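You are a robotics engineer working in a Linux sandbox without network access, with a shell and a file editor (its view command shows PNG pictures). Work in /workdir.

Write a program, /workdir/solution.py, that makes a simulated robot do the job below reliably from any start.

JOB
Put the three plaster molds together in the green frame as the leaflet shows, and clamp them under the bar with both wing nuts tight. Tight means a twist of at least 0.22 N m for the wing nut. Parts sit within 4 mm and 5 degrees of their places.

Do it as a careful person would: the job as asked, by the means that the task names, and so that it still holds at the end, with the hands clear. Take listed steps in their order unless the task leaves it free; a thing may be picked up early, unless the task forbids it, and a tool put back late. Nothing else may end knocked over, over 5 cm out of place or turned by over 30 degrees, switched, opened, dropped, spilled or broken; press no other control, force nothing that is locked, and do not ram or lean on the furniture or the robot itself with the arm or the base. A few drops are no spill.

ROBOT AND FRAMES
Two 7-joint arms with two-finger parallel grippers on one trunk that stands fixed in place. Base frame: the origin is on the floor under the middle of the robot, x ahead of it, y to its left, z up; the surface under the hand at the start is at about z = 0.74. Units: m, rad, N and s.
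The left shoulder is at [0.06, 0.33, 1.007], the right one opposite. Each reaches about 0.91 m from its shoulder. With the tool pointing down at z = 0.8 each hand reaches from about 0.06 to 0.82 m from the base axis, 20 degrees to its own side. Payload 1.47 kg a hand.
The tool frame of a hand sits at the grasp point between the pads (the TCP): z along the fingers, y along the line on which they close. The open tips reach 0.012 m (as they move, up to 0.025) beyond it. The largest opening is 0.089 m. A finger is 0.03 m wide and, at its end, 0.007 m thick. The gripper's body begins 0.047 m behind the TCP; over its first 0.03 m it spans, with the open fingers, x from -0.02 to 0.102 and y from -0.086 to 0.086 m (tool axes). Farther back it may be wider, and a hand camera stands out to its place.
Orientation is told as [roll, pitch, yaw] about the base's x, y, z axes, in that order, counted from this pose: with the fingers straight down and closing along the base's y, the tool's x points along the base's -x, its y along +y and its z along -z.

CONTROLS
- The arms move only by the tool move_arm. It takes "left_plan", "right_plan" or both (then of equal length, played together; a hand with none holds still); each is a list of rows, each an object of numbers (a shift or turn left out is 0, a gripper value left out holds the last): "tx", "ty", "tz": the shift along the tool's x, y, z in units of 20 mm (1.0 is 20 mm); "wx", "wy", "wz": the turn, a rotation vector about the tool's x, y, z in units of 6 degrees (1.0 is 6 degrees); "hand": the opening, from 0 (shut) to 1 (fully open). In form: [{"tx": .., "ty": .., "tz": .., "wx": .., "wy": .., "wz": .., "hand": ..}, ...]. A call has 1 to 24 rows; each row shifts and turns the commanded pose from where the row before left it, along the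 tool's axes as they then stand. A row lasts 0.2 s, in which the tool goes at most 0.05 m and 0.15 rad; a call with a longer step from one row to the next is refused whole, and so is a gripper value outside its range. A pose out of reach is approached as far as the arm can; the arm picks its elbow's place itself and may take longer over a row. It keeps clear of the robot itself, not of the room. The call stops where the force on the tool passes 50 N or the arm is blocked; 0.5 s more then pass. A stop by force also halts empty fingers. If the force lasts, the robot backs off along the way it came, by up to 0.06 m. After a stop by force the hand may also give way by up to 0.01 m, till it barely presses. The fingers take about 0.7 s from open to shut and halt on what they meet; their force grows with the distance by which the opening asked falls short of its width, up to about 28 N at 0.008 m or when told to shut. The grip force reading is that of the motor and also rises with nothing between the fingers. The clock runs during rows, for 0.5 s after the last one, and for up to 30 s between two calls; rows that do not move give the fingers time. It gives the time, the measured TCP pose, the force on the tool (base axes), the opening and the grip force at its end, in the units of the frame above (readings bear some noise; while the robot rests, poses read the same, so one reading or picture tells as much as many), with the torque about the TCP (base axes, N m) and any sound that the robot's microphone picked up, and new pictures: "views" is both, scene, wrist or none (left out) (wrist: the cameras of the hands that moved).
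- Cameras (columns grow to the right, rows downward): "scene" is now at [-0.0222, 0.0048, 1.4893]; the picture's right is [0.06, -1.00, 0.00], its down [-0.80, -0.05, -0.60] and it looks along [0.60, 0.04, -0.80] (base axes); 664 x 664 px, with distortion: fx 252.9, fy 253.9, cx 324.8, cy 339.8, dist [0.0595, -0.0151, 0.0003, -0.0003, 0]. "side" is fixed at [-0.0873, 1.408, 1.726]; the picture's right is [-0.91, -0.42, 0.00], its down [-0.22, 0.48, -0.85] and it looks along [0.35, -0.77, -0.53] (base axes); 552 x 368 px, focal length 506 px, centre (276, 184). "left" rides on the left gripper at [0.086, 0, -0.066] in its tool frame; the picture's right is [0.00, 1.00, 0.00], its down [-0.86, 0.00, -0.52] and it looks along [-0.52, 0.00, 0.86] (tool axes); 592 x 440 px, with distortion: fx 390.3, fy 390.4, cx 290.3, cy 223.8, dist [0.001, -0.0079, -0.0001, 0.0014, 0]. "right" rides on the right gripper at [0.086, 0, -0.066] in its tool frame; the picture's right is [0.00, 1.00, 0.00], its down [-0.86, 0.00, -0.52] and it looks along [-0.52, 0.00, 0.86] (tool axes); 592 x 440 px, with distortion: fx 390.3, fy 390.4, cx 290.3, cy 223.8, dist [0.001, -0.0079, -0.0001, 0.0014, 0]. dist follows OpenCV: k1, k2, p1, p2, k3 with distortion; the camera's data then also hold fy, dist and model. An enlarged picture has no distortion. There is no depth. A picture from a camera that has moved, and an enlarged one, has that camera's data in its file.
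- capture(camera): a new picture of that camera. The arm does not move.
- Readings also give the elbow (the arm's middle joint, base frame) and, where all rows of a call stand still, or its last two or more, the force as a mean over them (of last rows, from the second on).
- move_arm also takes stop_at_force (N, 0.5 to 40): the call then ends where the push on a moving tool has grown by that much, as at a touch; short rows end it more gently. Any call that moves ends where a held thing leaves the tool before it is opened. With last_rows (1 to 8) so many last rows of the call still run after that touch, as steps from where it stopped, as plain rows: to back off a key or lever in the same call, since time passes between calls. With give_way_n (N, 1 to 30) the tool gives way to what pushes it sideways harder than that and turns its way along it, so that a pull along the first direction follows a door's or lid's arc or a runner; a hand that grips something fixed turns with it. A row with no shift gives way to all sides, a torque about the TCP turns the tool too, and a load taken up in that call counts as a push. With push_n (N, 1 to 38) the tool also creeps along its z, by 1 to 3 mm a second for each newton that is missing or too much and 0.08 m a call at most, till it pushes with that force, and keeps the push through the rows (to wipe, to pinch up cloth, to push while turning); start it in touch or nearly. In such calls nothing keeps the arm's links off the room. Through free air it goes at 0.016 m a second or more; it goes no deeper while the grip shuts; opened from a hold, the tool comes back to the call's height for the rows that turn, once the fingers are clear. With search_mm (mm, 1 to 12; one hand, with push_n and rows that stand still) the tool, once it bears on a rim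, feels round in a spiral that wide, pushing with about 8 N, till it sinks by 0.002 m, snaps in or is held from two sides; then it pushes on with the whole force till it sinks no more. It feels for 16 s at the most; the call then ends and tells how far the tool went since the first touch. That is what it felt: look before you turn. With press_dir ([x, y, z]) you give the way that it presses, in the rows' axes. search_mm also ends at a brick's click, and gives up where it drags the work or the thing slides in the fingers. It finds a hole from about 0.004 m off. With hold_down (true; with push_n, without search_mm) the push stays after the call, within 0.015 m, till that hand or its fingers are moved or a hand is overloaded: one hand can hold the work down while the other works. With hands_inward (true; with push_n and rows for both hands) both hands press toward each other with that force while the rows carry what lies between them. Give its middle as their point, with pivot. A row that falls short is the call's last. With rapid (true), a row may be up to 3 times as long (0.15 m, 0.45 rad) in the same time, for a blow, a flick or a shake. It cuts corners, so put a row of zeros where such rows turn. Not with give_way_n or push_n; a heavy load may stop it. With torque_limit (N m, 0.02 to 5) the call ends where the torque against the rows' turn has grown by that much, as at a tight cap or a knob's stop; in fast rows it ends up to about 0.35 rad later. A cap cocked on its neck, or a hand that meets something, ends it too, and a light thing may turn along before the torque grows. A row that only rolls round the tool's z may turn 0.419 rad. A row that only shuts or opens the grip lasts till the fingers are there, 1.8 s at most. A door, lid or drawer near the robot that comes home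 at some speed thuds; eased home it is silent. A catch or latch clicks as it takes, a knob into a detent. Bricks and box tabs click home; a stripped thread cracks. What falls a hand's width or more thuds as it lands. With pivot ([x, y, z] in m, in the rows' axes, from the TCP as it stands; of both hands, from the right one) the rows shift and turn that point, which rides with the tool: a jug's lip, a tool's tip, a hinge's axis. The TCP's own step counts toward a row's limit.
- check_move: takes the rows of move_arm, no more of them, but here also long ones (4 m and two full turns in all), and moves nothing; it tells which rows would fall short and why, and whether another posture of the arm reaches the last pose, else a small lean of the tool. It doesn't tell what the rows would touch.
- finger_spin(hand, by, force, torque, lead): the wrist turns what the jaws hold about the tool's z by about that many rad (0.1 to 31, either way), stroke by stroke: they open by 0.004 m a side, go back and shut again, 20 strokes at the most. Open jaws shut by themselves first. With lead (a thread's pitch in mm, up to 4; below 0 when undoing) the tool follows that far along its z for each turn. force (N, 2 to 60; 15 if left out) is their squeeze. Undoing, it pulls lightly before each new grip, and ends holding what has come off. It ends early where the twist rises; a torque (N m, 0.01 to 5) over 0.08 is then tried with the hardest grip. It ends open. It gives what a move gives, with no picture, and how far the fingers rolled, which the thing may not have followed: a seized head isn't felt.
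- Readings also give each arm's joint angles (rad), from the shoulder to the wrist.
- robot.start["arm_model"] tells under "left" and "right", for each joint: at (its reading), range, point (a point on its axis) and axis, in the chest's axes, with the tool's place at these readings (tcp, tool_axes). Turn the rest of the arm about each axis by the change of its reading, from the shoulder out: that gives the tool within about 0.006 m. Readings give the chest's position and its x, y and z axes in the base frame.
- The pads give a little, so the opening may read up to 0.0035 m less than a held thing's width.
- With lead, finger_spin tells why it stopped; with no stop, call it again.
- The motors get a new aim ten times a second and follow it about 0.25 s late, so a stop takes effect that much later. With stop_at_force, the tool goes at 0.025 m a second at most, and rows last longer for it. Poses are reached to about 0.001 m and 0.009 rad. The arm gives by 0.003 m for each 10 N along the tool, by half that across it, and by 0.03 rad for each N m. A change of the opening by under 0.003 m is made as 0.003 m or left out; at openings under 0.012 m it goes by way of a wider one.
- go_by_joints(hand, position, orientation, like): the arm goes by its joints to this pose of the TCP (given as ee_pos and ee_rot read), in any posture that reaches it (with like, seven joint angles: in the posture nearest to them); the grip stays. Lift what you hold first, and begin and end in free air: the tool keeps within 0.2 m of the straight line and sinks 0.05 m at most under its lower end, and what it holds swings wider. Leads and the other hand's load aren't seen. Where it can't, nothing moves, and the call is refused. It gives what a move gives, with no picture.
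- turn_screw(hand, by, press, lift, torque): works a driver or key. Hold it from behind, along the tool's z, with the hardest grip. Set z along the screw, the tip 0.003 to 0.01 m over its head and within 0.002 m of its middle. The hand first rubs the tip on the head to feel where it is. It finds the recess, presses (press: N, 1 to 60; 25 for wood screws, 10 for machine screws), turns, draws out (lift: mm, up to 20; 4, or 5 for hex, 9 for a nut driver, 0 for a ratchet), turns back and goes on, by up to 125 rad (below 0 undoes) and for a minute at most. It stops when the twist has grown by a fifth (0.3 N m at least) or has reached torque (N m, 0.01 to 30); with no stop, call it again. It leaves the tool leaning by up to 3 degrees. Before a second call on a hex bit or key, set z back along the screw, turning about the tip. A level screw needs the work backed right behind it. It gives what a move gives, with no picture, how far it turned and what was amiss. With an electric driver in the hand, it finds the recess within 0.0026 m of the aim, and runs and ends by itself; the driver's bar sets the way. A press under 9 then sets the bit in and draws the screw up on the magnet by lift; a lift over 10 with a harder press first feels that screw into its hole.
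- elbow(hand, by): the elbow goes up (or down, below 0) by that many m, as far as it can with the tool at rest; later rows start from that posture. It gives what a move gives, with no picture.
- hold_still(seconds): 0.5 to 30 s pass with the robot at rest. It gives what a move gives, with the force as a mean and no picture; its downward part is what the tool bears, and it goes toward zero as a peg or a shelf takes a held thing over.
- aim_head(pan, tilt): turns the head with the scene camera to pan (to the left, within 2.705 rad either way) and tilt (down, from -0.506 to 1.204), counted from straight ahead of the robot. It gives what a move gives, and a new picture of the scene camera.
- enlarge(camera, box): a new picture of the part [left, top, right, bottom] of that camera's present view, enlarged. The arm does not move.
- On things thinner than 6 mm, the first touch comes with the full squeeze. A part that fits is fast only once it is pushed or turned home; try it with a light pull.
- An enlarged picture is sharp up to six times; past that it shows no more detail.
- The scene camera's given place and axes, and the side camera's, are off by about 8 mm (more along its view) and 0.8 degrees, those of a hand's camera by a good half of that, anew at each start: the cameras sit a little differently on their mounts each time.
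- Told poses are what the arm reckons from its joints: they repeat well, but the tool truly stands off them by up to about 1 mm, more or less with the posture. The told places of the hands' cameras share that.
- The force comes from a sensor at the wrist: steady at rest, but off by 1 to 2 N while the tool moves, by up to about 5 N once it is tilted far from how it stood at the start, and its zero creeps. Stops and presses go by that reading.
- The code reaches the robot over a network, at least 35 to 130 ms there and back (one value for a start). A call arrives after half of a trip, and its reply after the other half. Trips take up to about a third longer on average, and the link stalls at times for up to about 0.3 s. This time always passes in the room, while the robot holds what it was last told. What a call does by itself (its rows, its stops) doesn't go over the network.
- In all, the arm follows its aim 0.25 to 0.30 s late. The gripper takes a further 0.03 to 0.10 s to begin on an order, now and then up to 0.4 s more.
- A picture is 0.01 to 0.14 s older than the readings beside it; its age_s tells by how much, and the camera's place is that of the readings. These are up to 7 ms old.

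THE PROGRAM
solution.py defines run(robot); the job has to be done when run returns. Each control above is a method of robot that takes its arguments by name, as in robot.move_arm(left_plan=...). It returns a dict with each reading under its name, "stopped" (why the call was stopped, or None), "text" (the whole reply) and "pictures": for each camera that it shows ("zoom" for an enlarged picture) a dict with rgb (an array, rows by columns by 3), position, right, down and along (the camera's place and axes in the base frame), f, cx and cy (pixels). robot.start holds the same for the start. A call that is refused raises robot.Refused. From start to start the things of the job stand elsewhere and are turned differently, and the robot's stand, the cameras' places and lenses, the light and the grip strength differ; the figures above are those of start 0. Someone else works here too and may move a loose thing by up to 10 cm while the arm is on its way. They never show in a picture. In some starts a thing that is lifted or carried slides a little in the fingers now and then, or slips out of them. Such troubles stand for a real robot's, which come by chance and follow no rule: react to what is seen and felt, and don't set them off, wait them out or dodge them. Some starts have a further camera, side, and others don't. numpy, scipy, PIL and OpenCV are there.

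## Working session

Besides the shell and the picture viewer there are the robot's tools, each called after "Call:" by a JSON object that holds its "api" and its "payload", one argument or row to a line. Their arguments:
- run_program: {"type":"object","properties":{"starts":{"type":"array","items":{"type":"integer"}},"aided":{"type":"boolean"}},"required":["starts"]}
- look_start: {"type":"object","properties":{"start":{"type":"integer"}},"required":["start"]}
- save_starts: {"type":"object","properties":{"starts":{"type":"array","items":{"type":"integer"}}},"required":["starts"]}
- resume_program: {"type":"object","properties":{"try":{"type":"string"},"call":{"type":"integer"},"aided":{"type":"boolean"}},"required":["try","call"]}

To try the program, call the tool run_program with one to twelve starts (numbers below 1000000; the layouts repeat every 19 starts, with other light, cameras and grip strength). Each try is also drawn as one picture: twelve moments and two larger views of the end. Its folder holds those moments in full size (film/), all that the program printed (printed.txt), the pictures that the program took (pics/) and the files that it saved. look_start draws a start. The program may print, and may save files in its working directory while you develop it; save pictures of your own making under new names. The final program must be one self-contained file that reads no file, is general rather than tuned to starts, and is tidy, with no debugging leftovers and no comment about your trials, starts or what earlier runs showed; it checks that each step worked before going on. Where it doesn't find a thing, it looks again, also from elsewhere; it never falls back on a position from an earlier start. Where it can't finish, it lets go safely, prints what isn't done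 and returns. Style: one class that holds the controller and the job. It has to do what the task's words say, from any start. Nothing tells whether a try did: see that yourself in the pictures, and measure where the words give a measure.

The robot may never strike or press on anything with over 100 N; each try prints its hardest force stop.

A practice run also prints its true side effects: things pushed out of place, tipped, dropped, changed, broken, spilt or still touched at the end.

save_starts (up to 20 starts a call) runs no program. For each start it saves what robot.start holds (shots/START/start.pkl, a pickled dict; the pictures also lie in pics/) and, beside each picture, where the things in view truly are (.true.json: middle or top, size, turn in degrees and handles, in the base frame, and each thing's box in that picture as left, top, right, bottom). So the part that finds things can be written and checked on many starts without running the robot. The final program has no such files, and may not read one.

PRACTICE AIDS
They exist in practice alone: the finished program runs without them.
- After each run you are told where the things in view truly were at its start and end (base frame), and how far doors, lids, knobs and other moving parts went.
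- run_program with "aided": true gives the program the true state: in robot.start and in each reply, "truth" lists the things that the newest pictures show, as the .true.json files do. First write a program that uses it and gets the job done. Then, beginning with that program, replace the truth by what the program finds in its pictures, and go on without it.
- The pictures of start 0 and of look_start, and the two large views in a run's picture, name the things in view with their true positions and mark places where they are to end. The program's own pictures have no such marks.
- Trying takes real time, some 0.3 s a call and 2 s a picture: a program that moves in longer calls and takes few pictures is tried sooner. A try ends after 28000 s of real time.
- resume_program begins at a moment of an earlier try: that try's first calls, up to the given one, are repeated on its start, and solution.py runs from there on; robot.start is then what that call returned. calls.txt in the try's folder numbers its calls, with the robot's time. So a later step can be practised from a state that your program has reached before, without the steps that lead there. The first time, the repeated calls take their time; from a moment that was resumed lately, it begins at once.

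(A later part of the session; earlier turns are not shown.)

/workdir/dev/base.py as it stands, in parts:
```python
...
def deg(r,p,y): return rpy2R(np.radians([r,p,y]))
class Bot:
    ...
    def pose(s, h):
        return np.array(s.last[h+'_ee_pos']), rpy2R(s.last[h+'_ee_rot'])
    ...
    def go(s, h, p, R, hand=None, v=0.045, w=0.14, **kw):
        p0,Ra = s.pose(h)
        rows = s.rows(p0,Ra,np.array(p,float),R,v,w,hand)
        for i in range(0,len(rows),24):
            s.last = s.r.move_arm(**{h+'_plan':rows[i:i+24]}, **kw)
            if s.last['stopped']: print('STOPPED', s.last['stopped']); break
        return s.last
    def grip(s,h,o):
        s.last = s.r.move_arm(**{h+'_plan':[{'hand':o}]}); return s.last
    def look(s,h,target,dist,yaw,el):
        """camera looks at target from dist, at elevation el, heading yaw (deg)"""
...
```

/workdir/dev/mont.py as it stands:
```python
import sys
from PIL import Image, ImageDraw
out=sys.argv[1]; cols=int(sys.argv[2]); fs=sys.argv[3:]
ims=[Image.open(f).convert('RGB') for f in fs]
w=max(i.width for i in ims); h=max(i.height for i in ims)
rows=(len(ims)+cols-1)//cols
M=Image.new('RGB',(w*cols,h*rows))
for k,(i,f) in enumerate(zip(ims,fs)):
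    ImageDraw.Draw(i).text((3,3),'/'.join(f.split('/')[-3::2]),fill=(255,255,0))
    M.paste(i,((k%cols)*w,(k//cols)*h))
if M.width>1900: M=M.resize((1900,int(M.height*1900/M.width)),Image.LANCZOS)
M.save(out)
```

View /tmp/a.png

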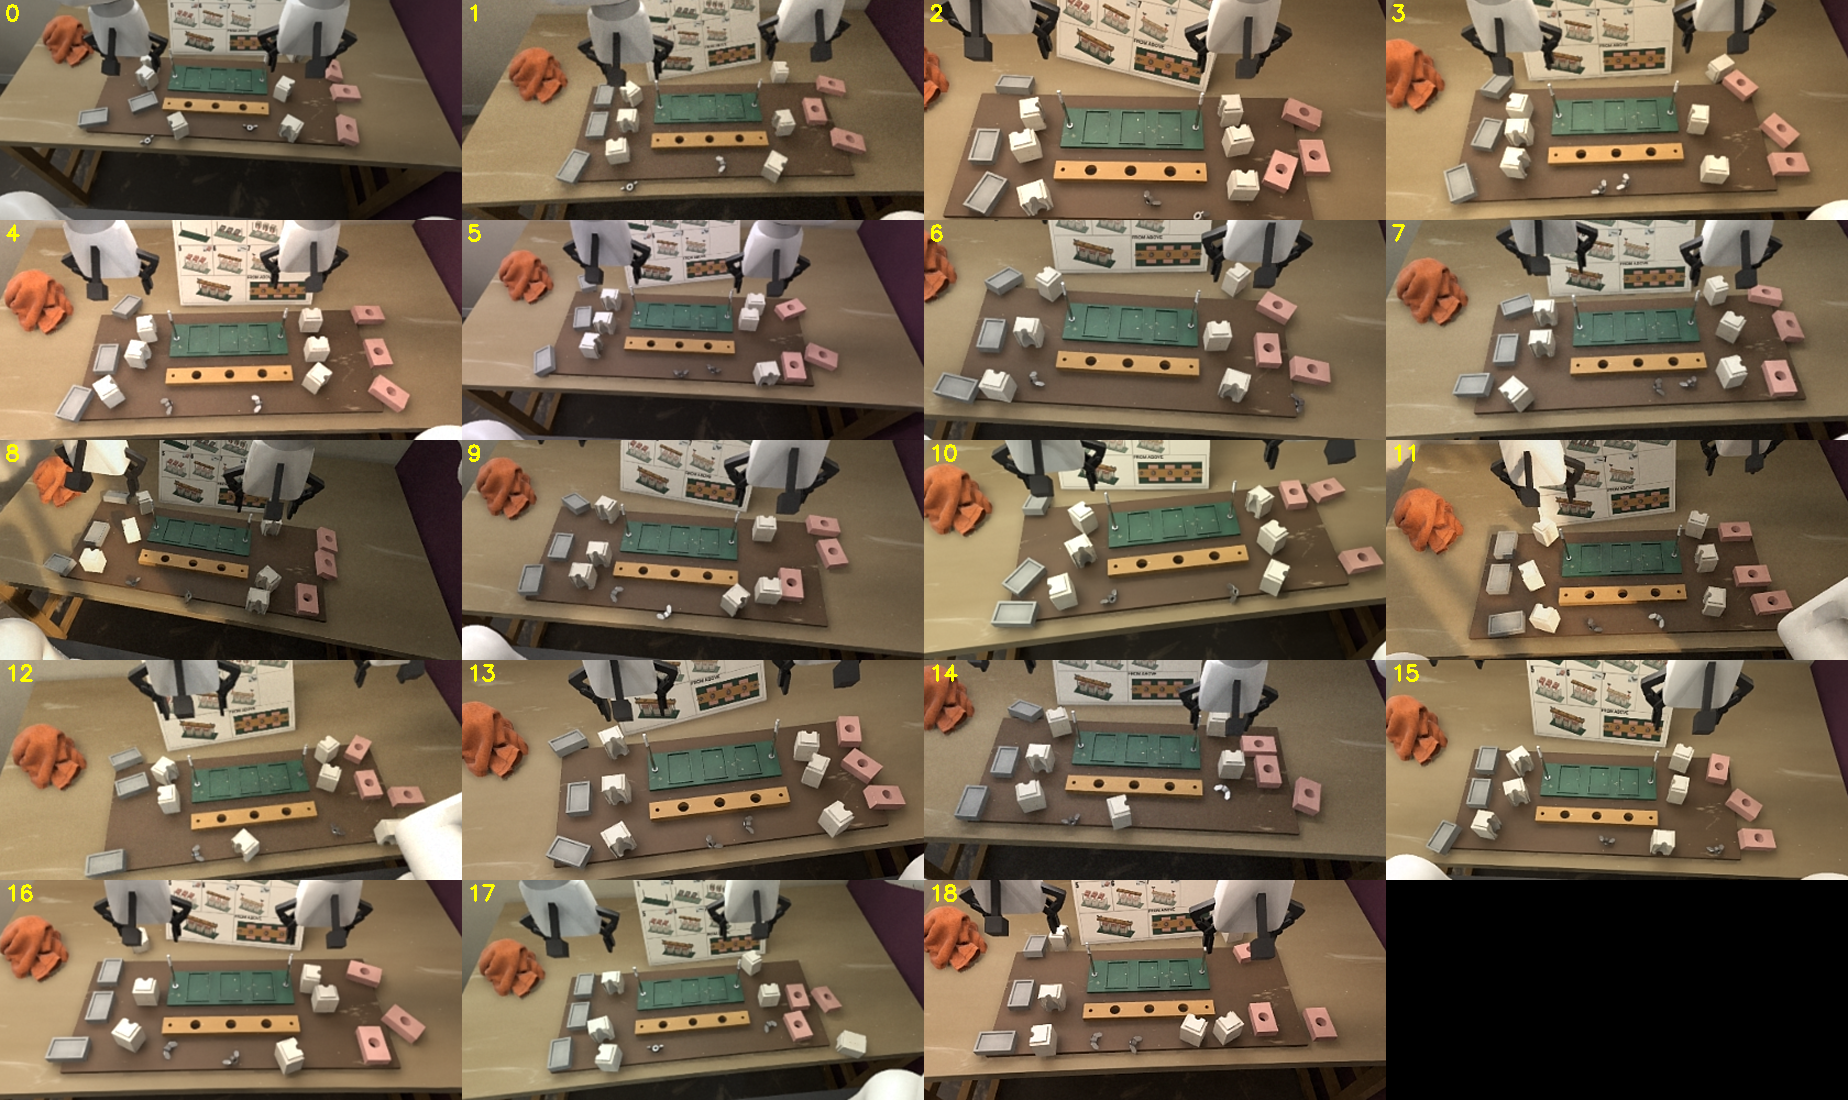

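```bash
cd /workdir; cat dev/base.py > solution.py; cat >> solution.py <<'E'
def run(robot):
    b=Bot(robot)
    print(robot.start['truth'][:2])
    # gripper seen by the other camera
    b.go('left',[0.42,0.12,0.95],deg(0,0,45))
    b.go('left',[0.42,0.12,0.95],deg(0,0,90))
    b.go('right',[0.40,-0.2,1.05],deg(0,0,-45))
    def lk(t,d,yaw,el):
        b.look('right',t,d,yaw,el)
    b.go('right',[0.42,-0.25,1.0],deg(0,0,-135))
    b.go('right',[0.42,-0.25,1.0],deg(0,0,-225))
    b.go('right',[0.42,-0.25,1.0],deg(0,0,-270))
    lk([0.42,0.12,1.0],0.33,-270,0)
    import pickle
    log=[]
    for o in (1,0.8,0.6,0.4,0.2,0.0):
        r=b.grip('left',o); print(o,r['left_gripper_width'],r['left_ee_pos'],r['left_ee_rot'],r['left_grasp_force'])
        robot.enlarge(camera='right',box=[146,112,446,335])
        robot.capture(camera='left')
    b.go('left',[0.42,0.12,0.95],deg(0,0,180),hand=0.6)
    robot.capture(camera='right')
    robot.enlarge(camera='right',box=[146,112,446,335])
    print(b.last['text'])
    r=robot.check_move(right_plan=[{'tz':40}]); print(r['text'], {k:v for k,v in r.items() if k!='text'})
    r=robot.check_move(right_plan=[{'tz':1}]); print(r['text'])
E
```

```text
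(no output)
```

Call:
{"api": "run_program", "payload": {
  "starts": [0],
  "aided": true
}}

```text
start 0: the program ran to its end; ended at 26 s after 31 calls; force stops 0; side effects: none; picture: runs/004_start0/film.png
truly, at the start (base frame, m): mold foot middle [0.739, 0.375, 0.759], turned 30.0 degrees; mold half middle [0.649, 0.29, 0.785], turned -90.0 degrees; mold half middle [0.75, -0.23, 0.773], turned -66.0 degrees; mold collar middle [0.576, -0.374, 0.759], turned -175.0 degrees; mold foot middle [0.492, 0.284, 0.763], turned 29.0 degrees; mold half middle [0.579, 0.287, 0.785], turned -120.0 degrees; mold half middle [0.559, -0.169, 0.785], turned -31.0 degrees; mold collar middle [0.677, -0.349, 0.761], turned 90.0 degrees; mold foot middle [0.426, 0.423, 0.763], turned 14.0 degrees; mold half middle [0.399, 0.156, 0.785], turned -146.0 degrees; mold half middle [0.41, -0.177, 0.785], turned -123.0 degrees; mold collar middle [0.432, -0.351, 0.761], turned -96.0 degrees; clamp bar middle [0.49, 0.05, 0.761], turned -90.0 degrees; wing nut middle [0.363, 0.246, 0.751], turned 128.0 degrees; wing nut middle [0.42, -0.06, 0.763], turned -90.0 degrees; mold board middle [0.55, 0.05, 0.746], turned -90.0 degrees
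truly, at the end (base frame, m): mold foot middle [0.739, 0.375, 0.759], turned 30.0 degrees; mold half middle [0.649, 0.29, 0.785], turned -90.0 degrees; mold half middle [0.75, -0.23, 0.773], turned -66.0 degrees; mold collar middle [0.576, -0.374, 0.759], turned -175.0 degrees; mold foot middle [0.492, 0.284, 0.763], turned 29.0 degrees; mold half middle [0.579, 0.287, 0.785], turned -120.0 degrees; mold half middle [0.559, -0.169, 0.785], turned -31.0 degrees; mold collar middle [0.677, -0.349, 0.761], turned 90.0 degrees; mold foot middle [0.426, 0.423, 0.763], turned 14.0 degrees; mold half middle [0.399, 0.156, 0.785], turned -146.0 degrees; mold half middle [0.41, -0.177, 0.785], turned -123.0 degrees; mold collar middle [0.432, -0.351, 0.761], turned -96.0 degrees; clamp bar middle [0.49, 0.05, 0.761], turned -90.0 degrees; wing nut middle [0.363, 0.246, 0.751], turned 128.0 degrees; wing nut middle [0.42, -0.06, 0.763], turned -90.0 degrees; mold board middle [0.55, 0.05, 0.746], turned -90.0 degrees
ere) {'stopped': None, 'right hand would fall short': 'row 1 (row 1: the arm would meet the other arm; short by 0.44 m and 0.0 rad; no clear posture reaches the last pose from here)', 'truth': [{'name': 'mold foot', 'centre': [0.739, 0.375, 0.759], 'size': [0.052, 0.084, 0.022], 'yaw': 30.0, 'tilt': 11, 'foot_top_z': [0.74, 0.777]}, {'name': 'mold half', 'centre': [0.649, 0.29, 0.785], 'size': [0.052, 0.044, 0.066], 'yaw': -90.0, 'tilt': 0, 'foot_top_z': [0.752, 0.818]}, {'name': 'mold half', 'centre': [0.75, -0.23, 0.773], 'size': [0.052, 0.044, 0.066], 'yaw': -66.0, 'tilt': 0, 'foot_top_z': [0.74, 0.806]}, {'name': 'mold collar', 'centre': [0.576, -0.374, 0.759], 'size': [0.052, 0.084, 0.024], 'yaw': -175.0, 'tilt': 9, 'foot_top_z': [0.74, 0.777]}, {'name': 'mold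 foot', 'centre': [0.492, 0.284, 0.763], 'size': [0.052, 0.084, 0.022], 'yaw': 29.0, 'tilt': 0, 'foot_top_z': [0.752, 0.774]}, {'name': 'mold half', 'centre': [0.579, 0.287, 0.785], 'size': [0.052, 0.044, 0.066], 'yaw': -120.0, 'tilt': 0, 'foot_top_z': [0.752, 0.818]}, {'name': 'mold half', 'centre': [0.559, -0.169, 0.785], 'size': [0.052, 0.044, 0.066], 'yaw': -31.0, 'tilt': 0, 'foot_top_z': [0.752, 0.818]}, {'name': 'mold collar', 'centre': [0.677, -0.349, 0.761], 'size': [0.052, 0.084, 0.024], 'yaw': 90.0, 'tilt': 23, 'foot_top_z': [0.74, 0.782]}, {'name': 'mold foot', 'centre': [0.426, 0.423, 0.763], 'size': [0.052, 0.084, 0.022], 'yaw': 14.0, 'tilt': 0, 'foot_top_z': [0.752, 0.774]}, {'name': 'mold half', 'centre': [0.399, 0.156, 0.785], 'size': [0.052, 0.044, 0.066], 'yaw': -146.0, 'tilt': 0, 'foot_top_z': [0.752, 0.818]}, {'name': 'mold half', 'centre': [0.41, -0.177, 0.785], 'size': [0.052, 0.044, 0.066], 'yaw': -123.0, 'tilt': 0, 'foot_top_z': [0.752, 0.818]}, {'name': 'mold collar', 'centre': [0.432, -0.351, 0.761], 'size': [0.052, 0.084, 0.024], 'yaw': -96.0, 'tilt': 18, 'foot_top_z': [0.74, 0.782]}, {'name': 'clamp bar', 'centre': [0.49, 0.05, 0.761], 'size': [0.336, 0.044, 0.018], 'yaw': -90.0, 'tilt': 0, 'foot_top_z': [0.752, 0.77]}, {'name': 'wing nut', 'centre': [0.363, 0.246, 0.751], 'size': [0.046, 0.019, 0.023], 'yaw': 128.0, 'tilt': 0, 'foot_top_z': [0.74, 0.763]}, {'name': 'wing nut', 'centre': [0.42, -0.06, 0.763], 'size': [0.046, 0.019, 0.023], 'yaw': -90.0, 'tilt': 0, 'foot_top_z': [0.752, 0.775]}, {'name': 'mold board', 'centre': [0.55, 0.05, 0.746], 'size': [0.78, 0.33, 0.012], 'yaw': -90.0, 'tilt': 0, 'foot_top_z': [0.74, 0.752]}], 'pictures': {}}
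every row is in reach
```

```bash
cd /workdir/runs/004_start0; cut -c1-200 printed.txt | head -12; ls pics | grep png | tr '\n' ' '; cd pics; Z=($(ls *zoom.png)); L=($(ls *left.png)); python ../../../dev/mont.py /tmp/a.png 3 ${Z[0]} ${Z[2]} ${Z[5]} ${Z[6]} ${L[3]} $(ls *right.png | tail -2 | head -1)
```

```text
[{'name': 'mold foot', 'centre': [0.739, 0.375, 0.759], 'size': [0.052, 0.084, 0.022], 'yaw': 30.0, 'tilt': 11, 'foot_top_z': [0.74, 0.777]}, {'name': 'mold half', 'centre': [0.649, 0.29, 0.785], 'siz
right look err [-0.0006 -0.0003  0.    ] [ 0.42  -0.109  1.039]
1 0.0888 [0.4202, 0.1201, 0.95] [0.002, -0.003, 1.569] 0.2
0.8 0.0709 [0.4202, 0.1201, 0.95] [0.002, -0.003, 1.569] 0.0
0.6 0.0528 [0.4202, 0.1201, 0.95] [0.002, -0.003, 1.569] 0.0
0.4 0.036 [0.4202, 0.1201, 0.95] [0.002, -0.003, 1.569] 0.1
0.2 0.0182 [0.4202, 0.1201, 0.95] [0.002, -0.003, 1.569] 0.0
0.0 0.0 [0.4202, 0.1201, 0.95] [0.002, -0.003, 1.569] 22.7
t: 25.8
left_ee_pos: [0.4203, 0.1203, 0.9504]
left_ee_rot: [0.0, 0.0, -3.14]
left_contact_force: [0.3, -0.1, -0.1]
000_left.png 000_right.png 000_scene.png 000_side.png 010_right.png 012_zoom.png 013_left.png 016_zoom.png 017_left.png 019_zoom.png 020_left.png 022_zoom.png 023_left.png 025_zoom.png 026_left.png 029_zoom.png 030_left.png 032_right.png 033_zoom.png 
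```

View /tmp/a.png

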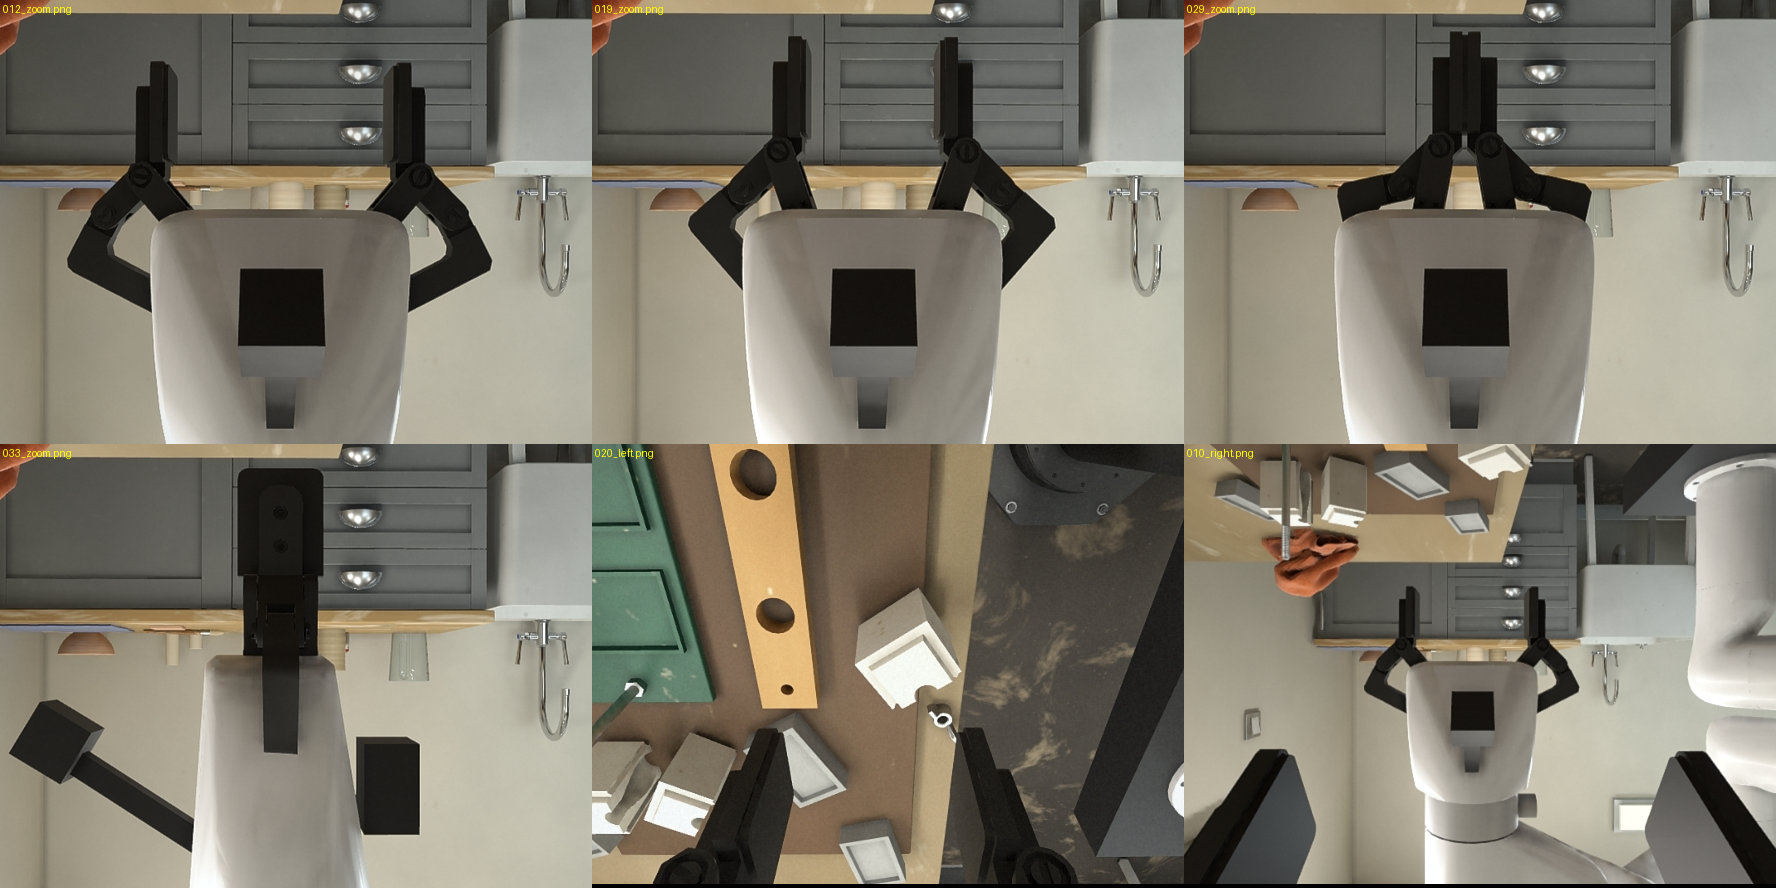

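```bash
cd /workdir; cat dev/base.py > solution.py; cat >> solution.py <<'E'
import pickle
LOG=[]
class Rec:
    def __init__(s,r): s._r=r; s.start=r.start; s.Refused=r.Refused
    def __getattr__(s,n):
        def f(**k):
            o=getattr(s._r,n)(**k); LOG.append((n,k,{a:b for a,b in o.items() if a!='pictures'})); return o
        return f
def run(robot):
    robot=Rec(robot)
    b=Bot(robot)
    def yawto(h,p,y0,y1,**k):
        n=int(np.ceil(abs(y1-y0)/100)) or 1
        p0=b.pose(h)[0]
        for i in range(1,n+1): b.go(h,p0+(np.array(p)-p0)*i/n,deg(0,0,y0+(y1-y0)*i/n),**k)
    Z=lambda bx=[176,134,416,312],c='right': robot.enlarge(camera=c,box=bx)
    # frame views with the left camera
    for t,d,y,e in (([0.61,0.13,0.76],0.24,30,75),([0.61,0.13,0.76],0.24,90,65),([0.61,0.2,0.82],0.27,90,35),([0.61,0.13,0.76],0.24,170,65),([0.55,0.05,0.76],0.42,180,80),([0.49,0.16,0.77],0.24,180,70),([0.492,0.284,0.765],0.22,180,75),([0.492,0.284,0.765],0.22,120,50),([0.492,0.284,0.765],0.22,30,50)):
        b.look('left',t,d,y,e); Z([146,112,446,335],'left')
    yawto('right',[0.42,-0.25,1.05],0,-270)
    def show():
        b.go('left',[0.42,0.12,0.97],deg(0,0,90))
        b.look('right',[0.42,0.12,0.94],0.26,-270,0); Z()
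        b.go('left',[0.42,0.12,0.97],deg(0,0,180)); Z()
        b.go('left',[0.42,0.12,0.97],deg(0,0,270)); Z()
        b.go('left',[0.42,0.15,0.96],deg(0,45,270)); Z()
        b.go('left',[0.42,0.15,0.94],deg(0,80,270)); Z()
        b.go('left',[0.42,0.12,0.97],deg(0,0,270))
        b.go('left',[0.42,0.12,0.97],deg(0,0,180))
        b.go('right',[0.42,-0.25,1.05],deg(0,0,90))
    def pick(p,y,zz,o=0.85):
        b.go('left',[p[0],p[1],0.95],deg(0,0,y),hand=o)
        b.go('left',[p[0],p[1],zz],deg(0,0,y),v=0.02)
        r=b.grip('left',0); print('grip',r['left_gripper_width'],r['left_grasp_force'])
        robot.capture(camera='left')
        b.go('left',[p[0],p[1],0.97],deg(0,0,y))
        print(robot.hold_still(seconds=1)['left_contact_force'])
    def put(p,y,zz):
        b.go('left',[p[0],p[1],0.95],deg(0,0,y))
        b.go('left',[p[0],p[1],zz+0.001],deg(0,0,y),v=0.02)
        b.grip('left',0.85)
        b.go('left',[p[0],p[1],0.95],deg(0,0,y))
    a=([0.399,0.156],124,0.815); pick(*a); show(); put(*a)
    a=([0.492,0.284],119,0.78); pick(*a); show(); put(*a)
    b.go('left',[0.42,0.3,1.0],deg(0,0,180))
    pickle.dump(LOG,open('log.pkl','wb'))
E
```

```text
(no output)
```

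Call:
{"api": "run_program", "payload": {
  "starts": [0],
  "aided": true
}}

```text
start 0: the program ran to its end; ended at 106 s after 81 calls; force stops 0; side effects: none; picture: runs/005_start0/film.png
truly, at the start (base frame, m): mold foot middle [0.739, 0.375, 0.759], turned 30.0 degrees; mold half middle [0.649, 0.29, 0.785], turned -90.0 degrees; mold half middle [0.75, -0.23, 0.773], turned -66.0 degrees; mold collar middle [0.576, -0.374, 0.759], turned -175.0 degrees; mold foot middle [0.492, 0.284, 0.763], turned 29.0 degrees; mold half middle [0.579, 0.287, 0.785], turned -120.0 degrees; mold half middle [0.559, -0.169, 0.785], turned -31.0 degrees; mold collar middle [0.677, -0.349, 0.761], turned 90.0 degrees; mold foot middle [0.426, 0.423, 0.763], turned 14.0 degrees; mold half middle [0.399, 0.156, 0.785], turned -146.0 degrees; mold half middle [0.41, -0.177, 0.785], turned -123.0 degrees; mold collar middle [0.432, -0.351, 0.761], turned -96.0 degrees; clamp bar middle [0.49, 0.05, 0.761], turned -90.0 degrees; wing nut middle [0.363, 0.246, 0.751], turned 128.0 degrees; wing nut middle [0.42, -0.06, 0.763], turned -90.0 degrees; mold board middle [0.55, 0.05, 0.746], turned -90.0 degrees
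truly, at the end (base frame, m): mold foot middle [0.739, 0.375, 0.759], turned 30.0 degrees; mold half middle [0.649, 0.29, 0.785], turned -90.0 degrees; mold half middle [0.75, -0.23, 0.773], turned -66.0 degrees; mold collar middle [0.576, -0.374, 0.759], turned -175.0 degrees; mold foot middle [0.492, 0.285, 0.763], turned 29.0 degrees; mold half middle [0.579, 0.287, 0.785], turned -120.0 degrees; mold half middle [0.559, -0.169, 0.785], turned -31.0 degrees; mold collar middle [0.677, -0.349, 0.761], turned 90.0 degrees; mold foot middle [0.426, 0.423, 0.763], turned 14.0 degrees; mold half middle [0.399, 0.156, 0.785], turned -146.0 degrees; mold half middle [0.41, -0.177, 0.785], turned -123.0 degrees; mold collar middle [0.432, -0.351, 0.761], turned -96.0 degrees; clamp bar middle [0.49, 0.05, 0.761], turned -90.0 degrees; wing nut middle [0.363, 0.246, 0.751], turned 128.0 degrees; wing nut middle [0.42, -0.06, 0.763], turned -90.0 degrees; mold board middle [0.55, 0.05, 0.746], turned -90.0 degrees
left look err [ 0.0001 -0.0002 -0.0002] [0.612 0.131 0.905]
left look err [-0.0004  0.0004  0.0005] [0.61  0.107 0.903]
left look err [ 0.     -0.0003 -0.0004] [0.61  0.084 0.949]
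left look err [-0.0002 -0.0008 -0.0003] [0.633 0.126 0.903]
left look err [-0.0001  0.0011 -0.0009] [0.567 0.05  1.081]
left look err [0.0007 0.0004 0.0004] [0.5   0.16  0.914]
left look err [-0.0006  0.0005  0.0012] [0.485 0.284 0.89 ]
left look err [ 0.0003 -0.0006 -0.0003] [0.515 0.244 0.882]
left look err [ 0.0002  0.0001 -0.0002] [0.452 0.261 0.882]
grip 0.0521 28.1
[0.3, 0.1, -1.5]
right look err [ 0.0005 -0.0005  0.0009] [ 0.42  -0.039  0.979]
grip 0.0521 28.0
[0.1, 0.2, -1.2]
right look err [0.0004 0.0005 0.0007] [ 0.42  -0.039  0.979]
```

```bash
cd /workdir/runs/005_start0; ls; cd pics; Z=($(ls *zoom.png)); echo ${Z[@]}; python ../../../dev/mont.py /tmp/a.png 3 ${Z[@]:0:9}; python ../../../dev/mont.py /tmp/b.png 3 ${Z[@]:9:6} ${Z[@]:17:2} $(ls *left.png | tail -2 | head -1); cat ${Z[0]/png/json}
```

```text
calls.txt
film
film.png
log.pkl
pics
printed.txt
solution.py
003_zoom.png 006_zoom.png 010_zoom.png 013_zoom.png 016_zoom.png 020_zoom.png 023_zoom.png 026_zoom.png 030_zoom.png 047_zoom.png 049_zoom.png 052_zoom.png 054_zoom.png 056_zoom.png 078_zoom.png 081_zoom.png 083_zoom.png 085_zoom.png 088_zoom.png
{"position": [0.5571, 0.0987, 0.9929], "right": [-0.502, 0.8648, 0.0022], "down": [0.836, 0.4846, 0.2575], "along": [0.2217, 0.131, -0.9663], "f": 770.0, "cx": 285.2, "cy": 222.5, "age_s": 0.042}
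```

View /tmp/a.png

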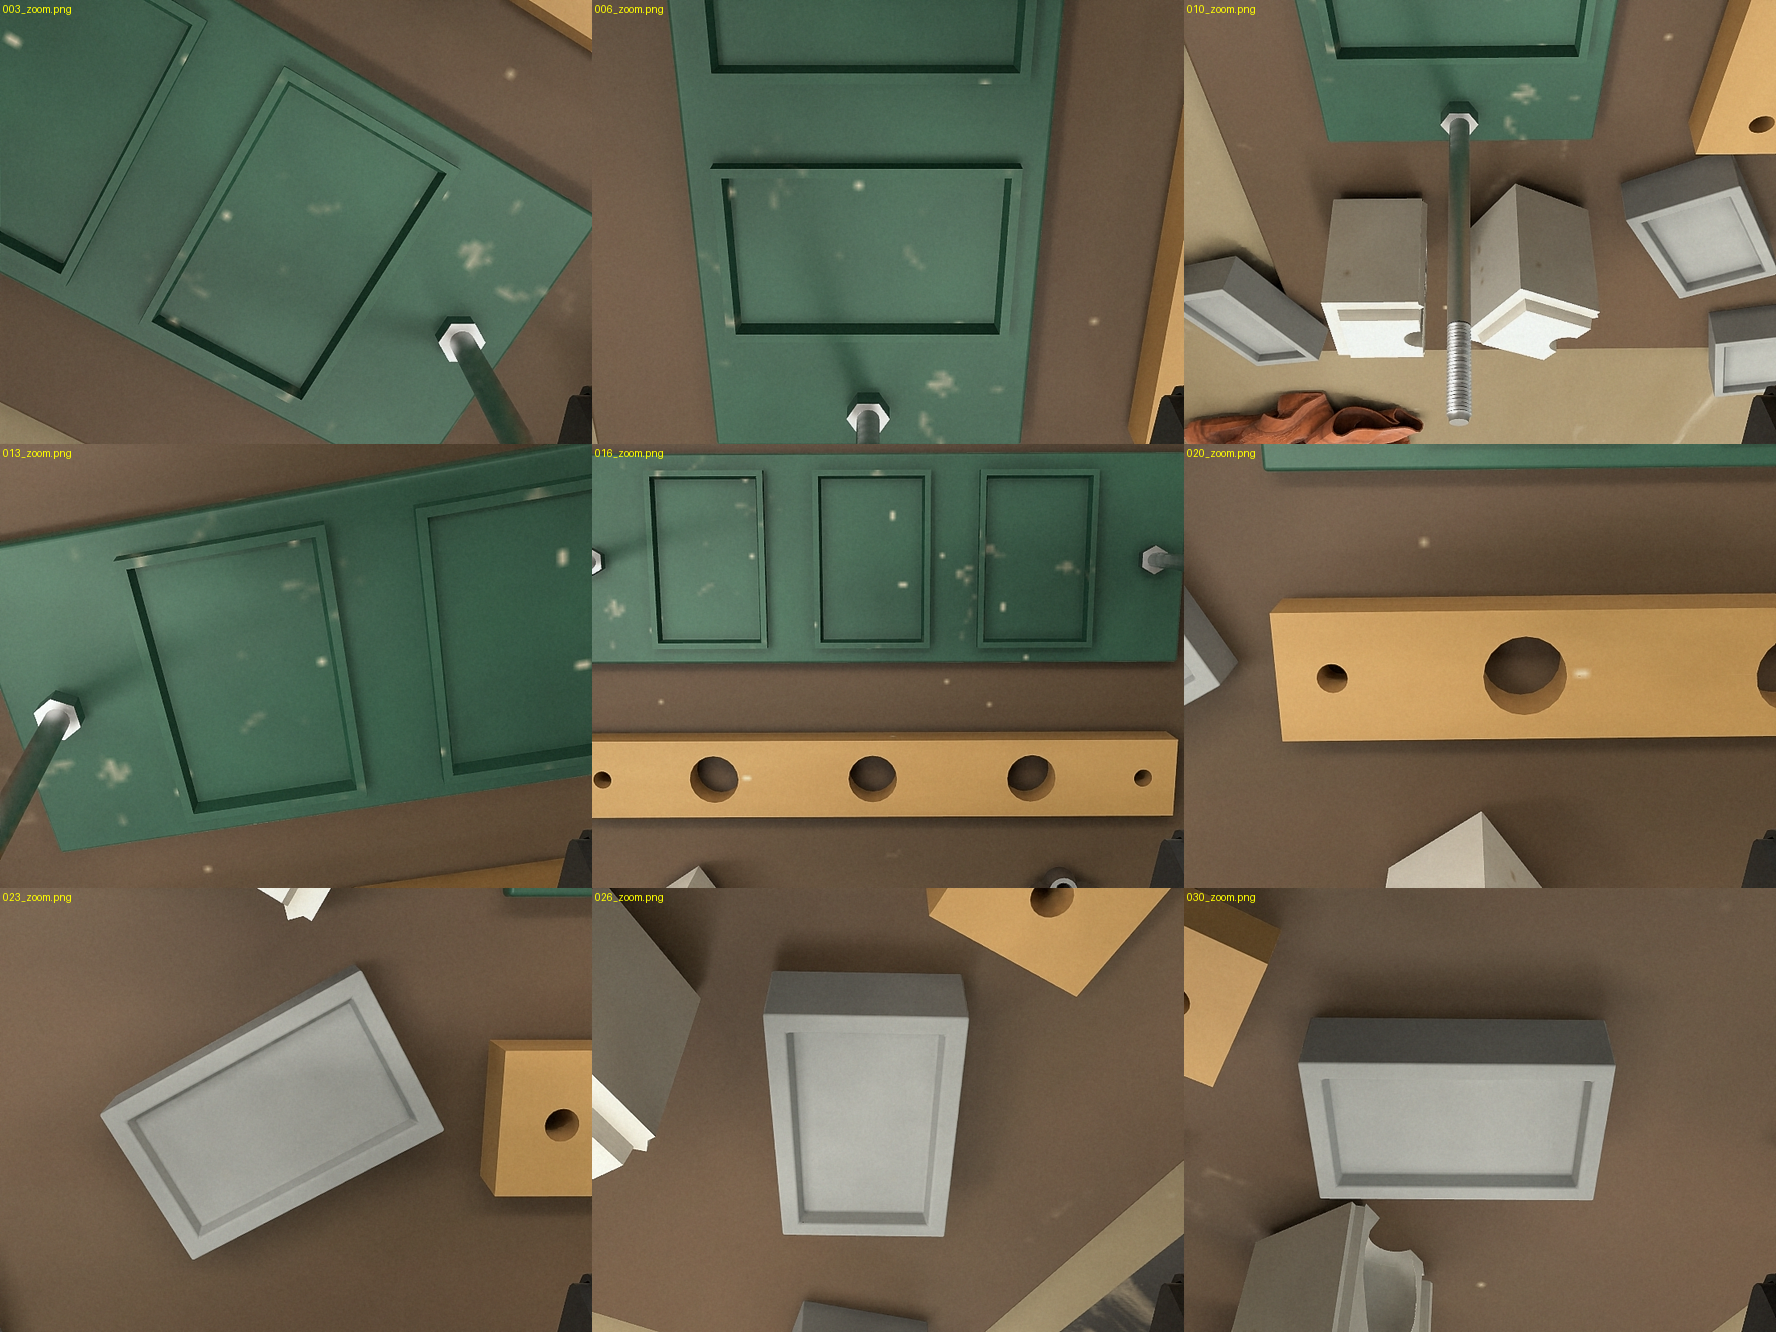

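View /tmp/b.png

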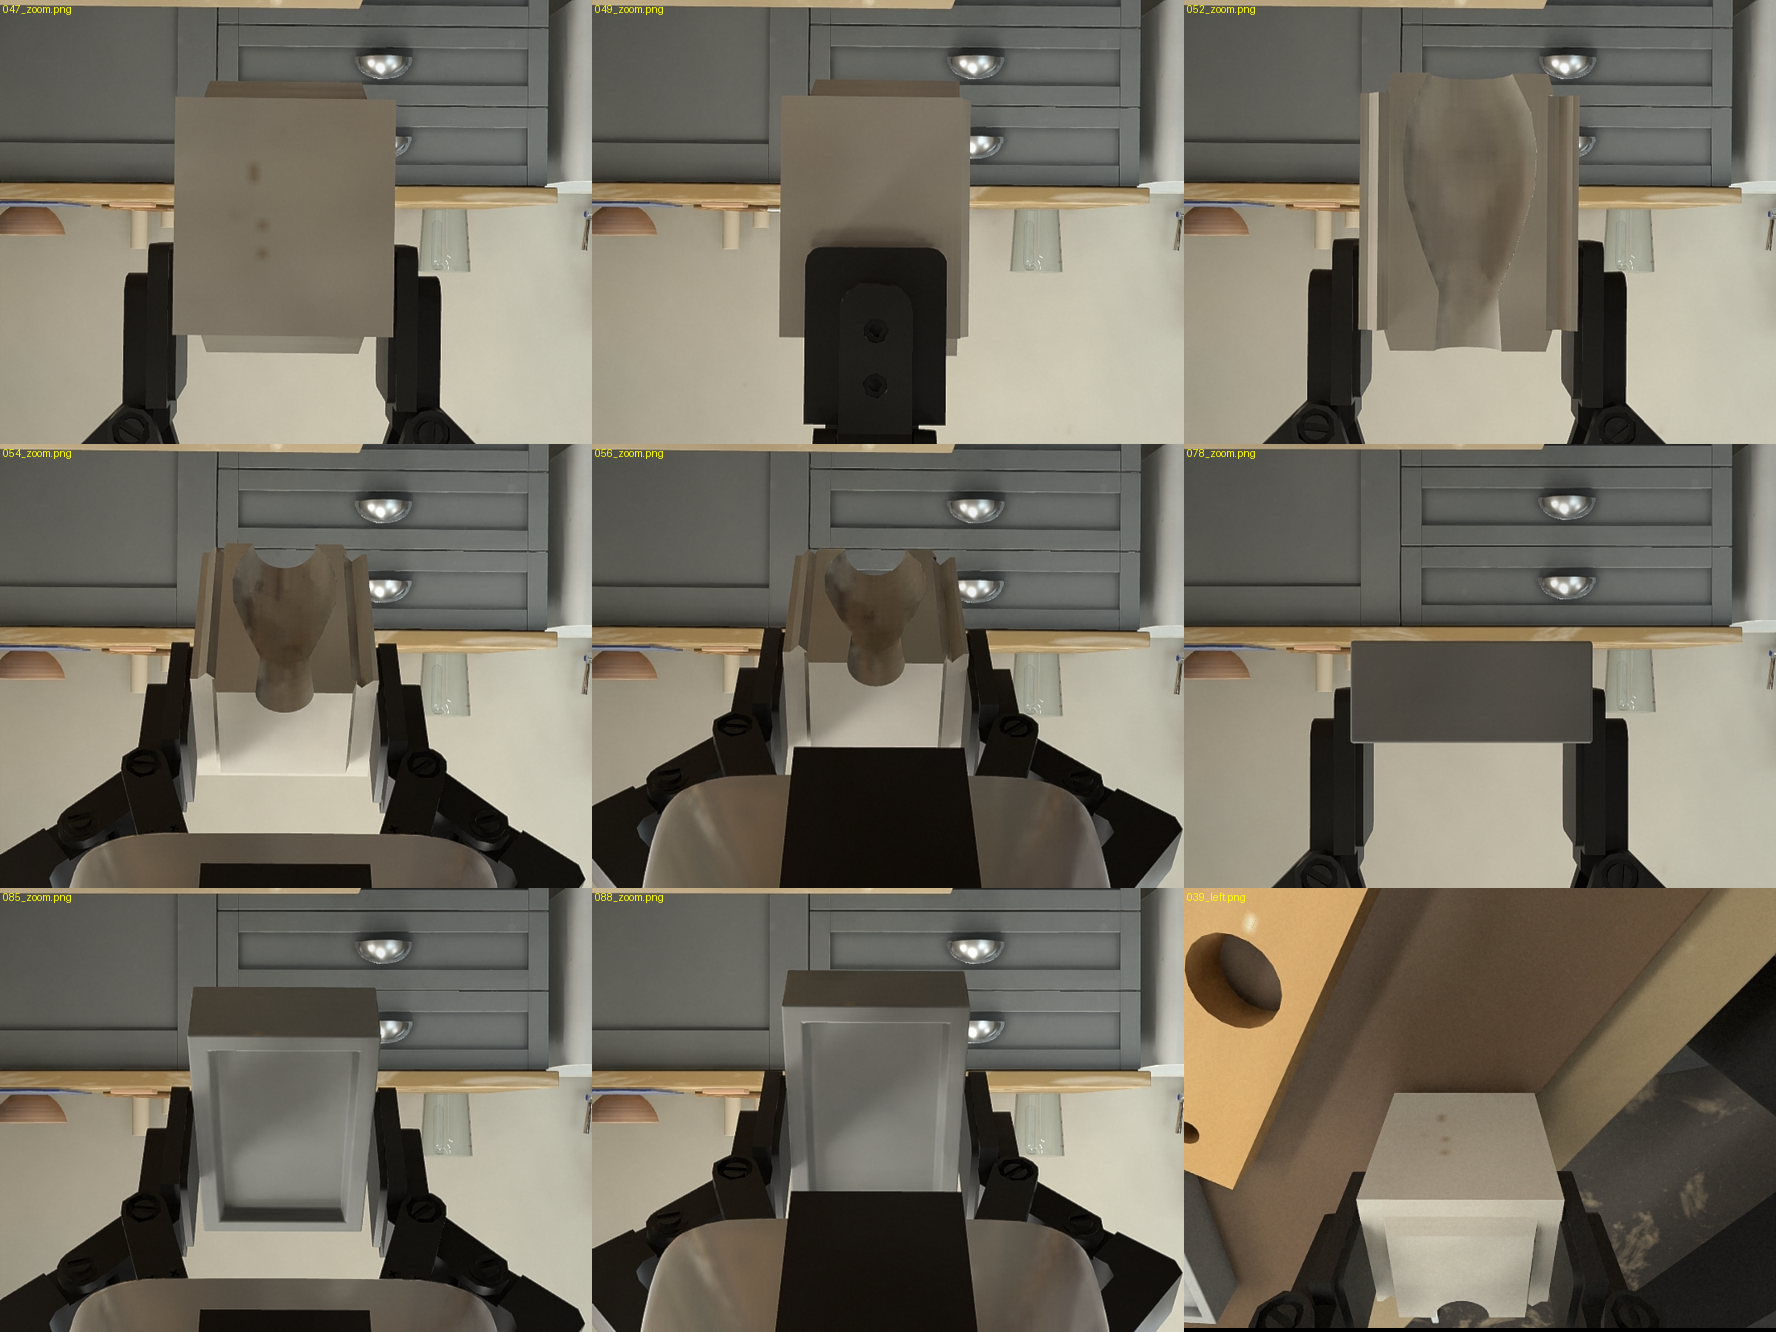

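```bash
cd /workdir; cat > dev/geo.py <<'E'
from types import SimpleNamespace as Record

import cv2
import numpy as np
from scipy.spatial import ConvexHull
from scipy.spatial.transform import Rotation

MM = 0.001
UP = np.array([0.0, 0.0, 1.0])


# ---------------------------------------------------------------- poses

def pose(rot=None, pos=(0.0, 0.0, 0.0)):
    """The 4 x 4 pose of a rotation matrix and a position."""
    out = np.eye(4)
    if rot is not None:
        out[:3, :3] = rot
    out[:3, 3] = pos
    return out


def turn(axis, degrees):
    return pose(Rotation.from_euler(axis, degrees, degrees=True).as_matrix())


def shift(x=0.0, y=0.0, z=0.0):
    return pose(None, (x, y, z))


def inverse(a):
    return pose(a[:3, :3].T, -a[:3, :3].T @ a[:3, 3])


def moved(a, points):
    return points @ a[:3, :3].T + a[:3, 3]


def from_twist(v):
    return pose(Rotation.from_rotvec(v[3:]).as_matrix(), v[:3])


def to_twist(a):
    return np.r_[a[:3, 3], Rotation.from_matrix(a[:3, :3]).as_rotvec()]


def apart(a, b):
    """Distance (m) and angle (degrees) between two poses."""
    v = to_twist(inverse(a) @ b)
    return np.linalg.norm(v[:3]), np.degrees(np.linalg.norm(v[3:]))


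def unit(v):
    return v / (np.linalg.norm(v, axis=-1, keepdims=True) + 1e-12)


# ---------------------------------------------------------------- shapes (given in mm)

def rect(x0, x1, y0, y1, z):
    return np.array([[x0, y0, z], [x1, y0, z], [x1, y1, z], [x0, y1, z]], float)


def plate(wide, deep, z, x=0.0):
    return rect(x - wide / 2, x + wide / 2, -deep / 2, deep / 2, z)


def ring(radius, z, x=0.0, count=20):
    a = np.arange(count) * 2 * np.pi / count
    return np.c_[x + radius * np.cos(a), radius * np.sin(a), np.full(count, z)]


def block(x0, x1, y0, y1, z0, z1):
    return np.r_[rect(x0, x1, y0, y1, z0), rect(x0, x1, y0, y1, z1)]


def closed(loop):
    return np.r_[loop, loop[:1]]


def cage(low, high):
    """The edges of the prism between two loops."""
    return [closed(low), closed(high)] + [np.array(pair) for pair in zip(low, high)]


def along_lines(lines, step):
    """Evenly spaced points on polylines, and the lines' directions there."""
    points, tangents = [np.zeros((0, 3))], [np.zeros((0, 3))]
    for line in lines:
        for a, b in zip(line[:-1], line[1:]):
            count = max(1, int(round(np.linalg.norm(b - a) / step)))
            points.append(a + np.outer((np.arange(count) + 0.5) / count, b - a))
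            tangents.append(np.tile(unit(b - a), (count, 1)))
    return np.vstack(points), np.vstack(tangents)


def shape(solids, lines, cones=(), step=2.5):
    """A body: convex solids that hide things, sharp edges, and cones (x, r0, z0, r1, z1)."""
    solids = [s * MM for s in solids]
    planes = [np.unique(np.round(ConvexHull(s).equations, 6) + 0.0, axis=0) for s in solids]
    points, tangents = along_lines(lines, step)
    corners = np.vstack(solids)
    return Record(solids=solids, planes=np.vstack(planes), points=points * MM, tangents=tangents,
                  firsts=np.cumsum([0] + [len(p) for p in planes[:-1]]), step=step * MM,
                  cones=np.array(cones) * MM, corners=corners[ConvexHull(corners).vertices],
                  low=corners.min(0), high=corners.max(0),
                  radius=np.linalg.norm(corners, axis=1).max())


def hidden(body, points, eye, skin=0.3 * MM):
    """Which points the body hides from the eye (all in the body's frame)."""
    start = points @ body.planes[:, :3].T + body.planes[:, 3] + skin
    rise = body.planes[:, :3] @ eye + body.planes[:, 3] + skin - start
    cut = -start / np.where(np.abs(rise) < 1e-9, 1e-9, rise)
    enter = np.maximum.reduceat(np.where(rise <= -1e-9, cut, 0.0), body.firsts, axis=1)
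    leave = np.minimum.reduceat(np.where(rise > -1e-9, cut, 1.0), body.firsts, axis=1)
    return (np.maximum(enter, 0.0) < np.minimum(leave, 1.0)).any(1)


def seen_edges(body, eye):
    """The edge points and their directions that an eye (in the body's frame) sees."""
    lines = []
    for x, r0, z0, r1, z1 in body.cones:
        out = eye[:2] - (x, 0.0)
        reach = (r0 + (r1 - r0) * (eye[2] - z0) / (z1 - z0)) / (np.linalg.norm(out) + 1e-9)
        for side in (-1, 1) if abs(reach) < 1 else ():
            a = np.arctan2(out[1], out[0]) + side * np.arccos(reach)
            lines.append(np.array([[x + r * np.cos(a), r * np.sin(a), z] for r, z in ((r0, z0), (r1, z1))]))
    points, tangents = along_lines(lines, body.step)
    points, tangents = np.r_[body.points, points], np.r_[body.tangents, tangents]
    keep = ~hidden(body, points, eye)
    return points[keep], tangents[keep]
E
cat > dev/meas.py <<'E'
import sys,json,glob,pickle
sys.path.insert(0,'/workdir/dev')
from geo import *
from PIL import Image
def load(f):
    j=json.load(open(f[:-4]+'.json')); im=np.array(Image.open(f).convert('RGB'))
    if 'dist' in j:
        K=np.array([[j['f'],0,j['cx']],[0,j['fy'],j['cy']],[0,0,1]]); K2=K.copy(); K2[1,1]=j['f']
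        im=cv2.undistort(im,K,np.array(j['dist']),None,K2)
    R=Rotation.from_matrix(np.c_[j['right'],j['down'],j['along']]).as_matrix()
    return Record(rgb=im,img=cv2.GaussianBlur(im.astype(np.float32),(0,0),0.7),f=j['f'],c=np.array([j['cx'],j['cy']])+OFF,told=pose(R,j['position']),name=f)
OFF=-0.5
def proj(v,X): return v.f*X[:,:2]/X[:,2:]+v.c
def peaks(v,uv,n,R):
    t=np.c_[-n[:,1],n[:,0]]; s=np.arange(-R-2,R+3)
    prof=0
    for k in (-1.5,0,1.5):
        m=(uv[:,None]+s[None,:,None]*n[:,None]+k*t[:,None]).astype(np.float32)
        prof=prof+cv2.remap(v.img,m[...,0],m[...,1],cv2.INTER_LINEAR,borderMode=cv2.BORDER_REPLICATE)/3
    g=np.linalg.norm(prof[:,2:]-prof[:,:-2],axis=2)/2
    a,b,c=g[:,:-2],g[:,1:-1],g[:,2:]
    ok=(b>a)&(b>=c)&(b>2.5)
    pos=s[2:-2]+0.5*(a-c)/np.minimum(a-2*b+c,-1e-6)
    return np.where(ok,pos,1e3),np.where(ok,b,0)
def overlay(v,cam,items,sc=1):
    im=cv2.resize(v.rgb,None,fx=sc,fy=sc,interpolation=cv2.INTER_CUBIC)
    for body,T in items:
        M=inverse(cam)@T; P,_=seen_edges(body,inverse(M)[:3,3]); X=moved(M,P); X=X[X[:,2]>0.01]
        for u in (proj(v,X)+0.5)*sc-0.5:
            if abs(u).max()<5000: cv2.circle(im,(int(u[0]*16),int(u[1]*16)),int(10),(255,0,0),-1,cv2.LINE_AA,4)
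    return im
E
python - <<'E'
import sys; sys.path.insert(0,'/workdir/dev')
from meas import *
d='/workdir/runs/005_start0/pics/'
def onplane(f,uv,z):
    v=load(d+f); r=v.told[:3,:3]@np.r_[(np.array(uv)-v.c)/v.f,1]; p=v.told[:3,3]; return np.round((p+r*(z-p[2])/r[2])*1000,1)
for uv in [(707-592,560-444),(872-592,560-444),(1037-592,560-444),(1155-592,560-444),(814-592,470-444),(930-592,647-444),(819-592,476-444),(924-592,642-444)]: print(uv,onplane('016_zoom.png',uv,0.764))
for uv in [(602-592,780-444),(713-592,779-444),(872-592,778-444),(1030-592,778-444),(1142-592,777-444),(849-592,778-444),(896-592,778-444),(1134-592,777-444),(1151-592,777-444)]: print(uv,onplane('016_zoom.png',uv,0.770))
E
cd runs/003_start0/pics; python - <<'E'
from PIL import Image
a=Image.open('/workdir/runs/005_start0/pics/052_zoom.png').crop((150,50,420,380)).resize((810,990),Image.BICUBIC)
b=Image.open('/workdir/runs/005_start0/pics/010_zoom.png').crop((230,290,320,440)).resize((594,990),Image.BICUBIC)
M=Image.new('RGB',(1404,990)); M.paste(a,(0,0)); M.paste(b,(810,0)); M.save('/tmp/a.png')
E
```

```text
(115, 116) [607.6 141.6 764. ]
(280, 116) [607.5  54.4 764. ]
(445, 116) [607.5 -32.9 764. ]
(563, 116) [607.5 -95.3 764. ]
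(222, 26) [653.8  84.3 764. ]
(338, 203) [561.   23.1 764. ]
(227, 32) [650.8  81.8 764. ]
(332, 198) [563.7  26.4 764. ]
(10, 336) [488.2 202.7 770. ]
(121, 335) [488.7 141.7 770. ]
(280, 334) [489.3  54.5 770. ]
(438, 334) [489.2 -32.1 770. ]
(550, 333) [489.8 -93.5 770. ]
(257, 334) [489.3  67.1 770. ]
(304, 334) [489.3  41.3 770. ]
(542, 333) [489.8 -89.1 770. ]
(559, 333) [489.8 -98.4 770. ]
```

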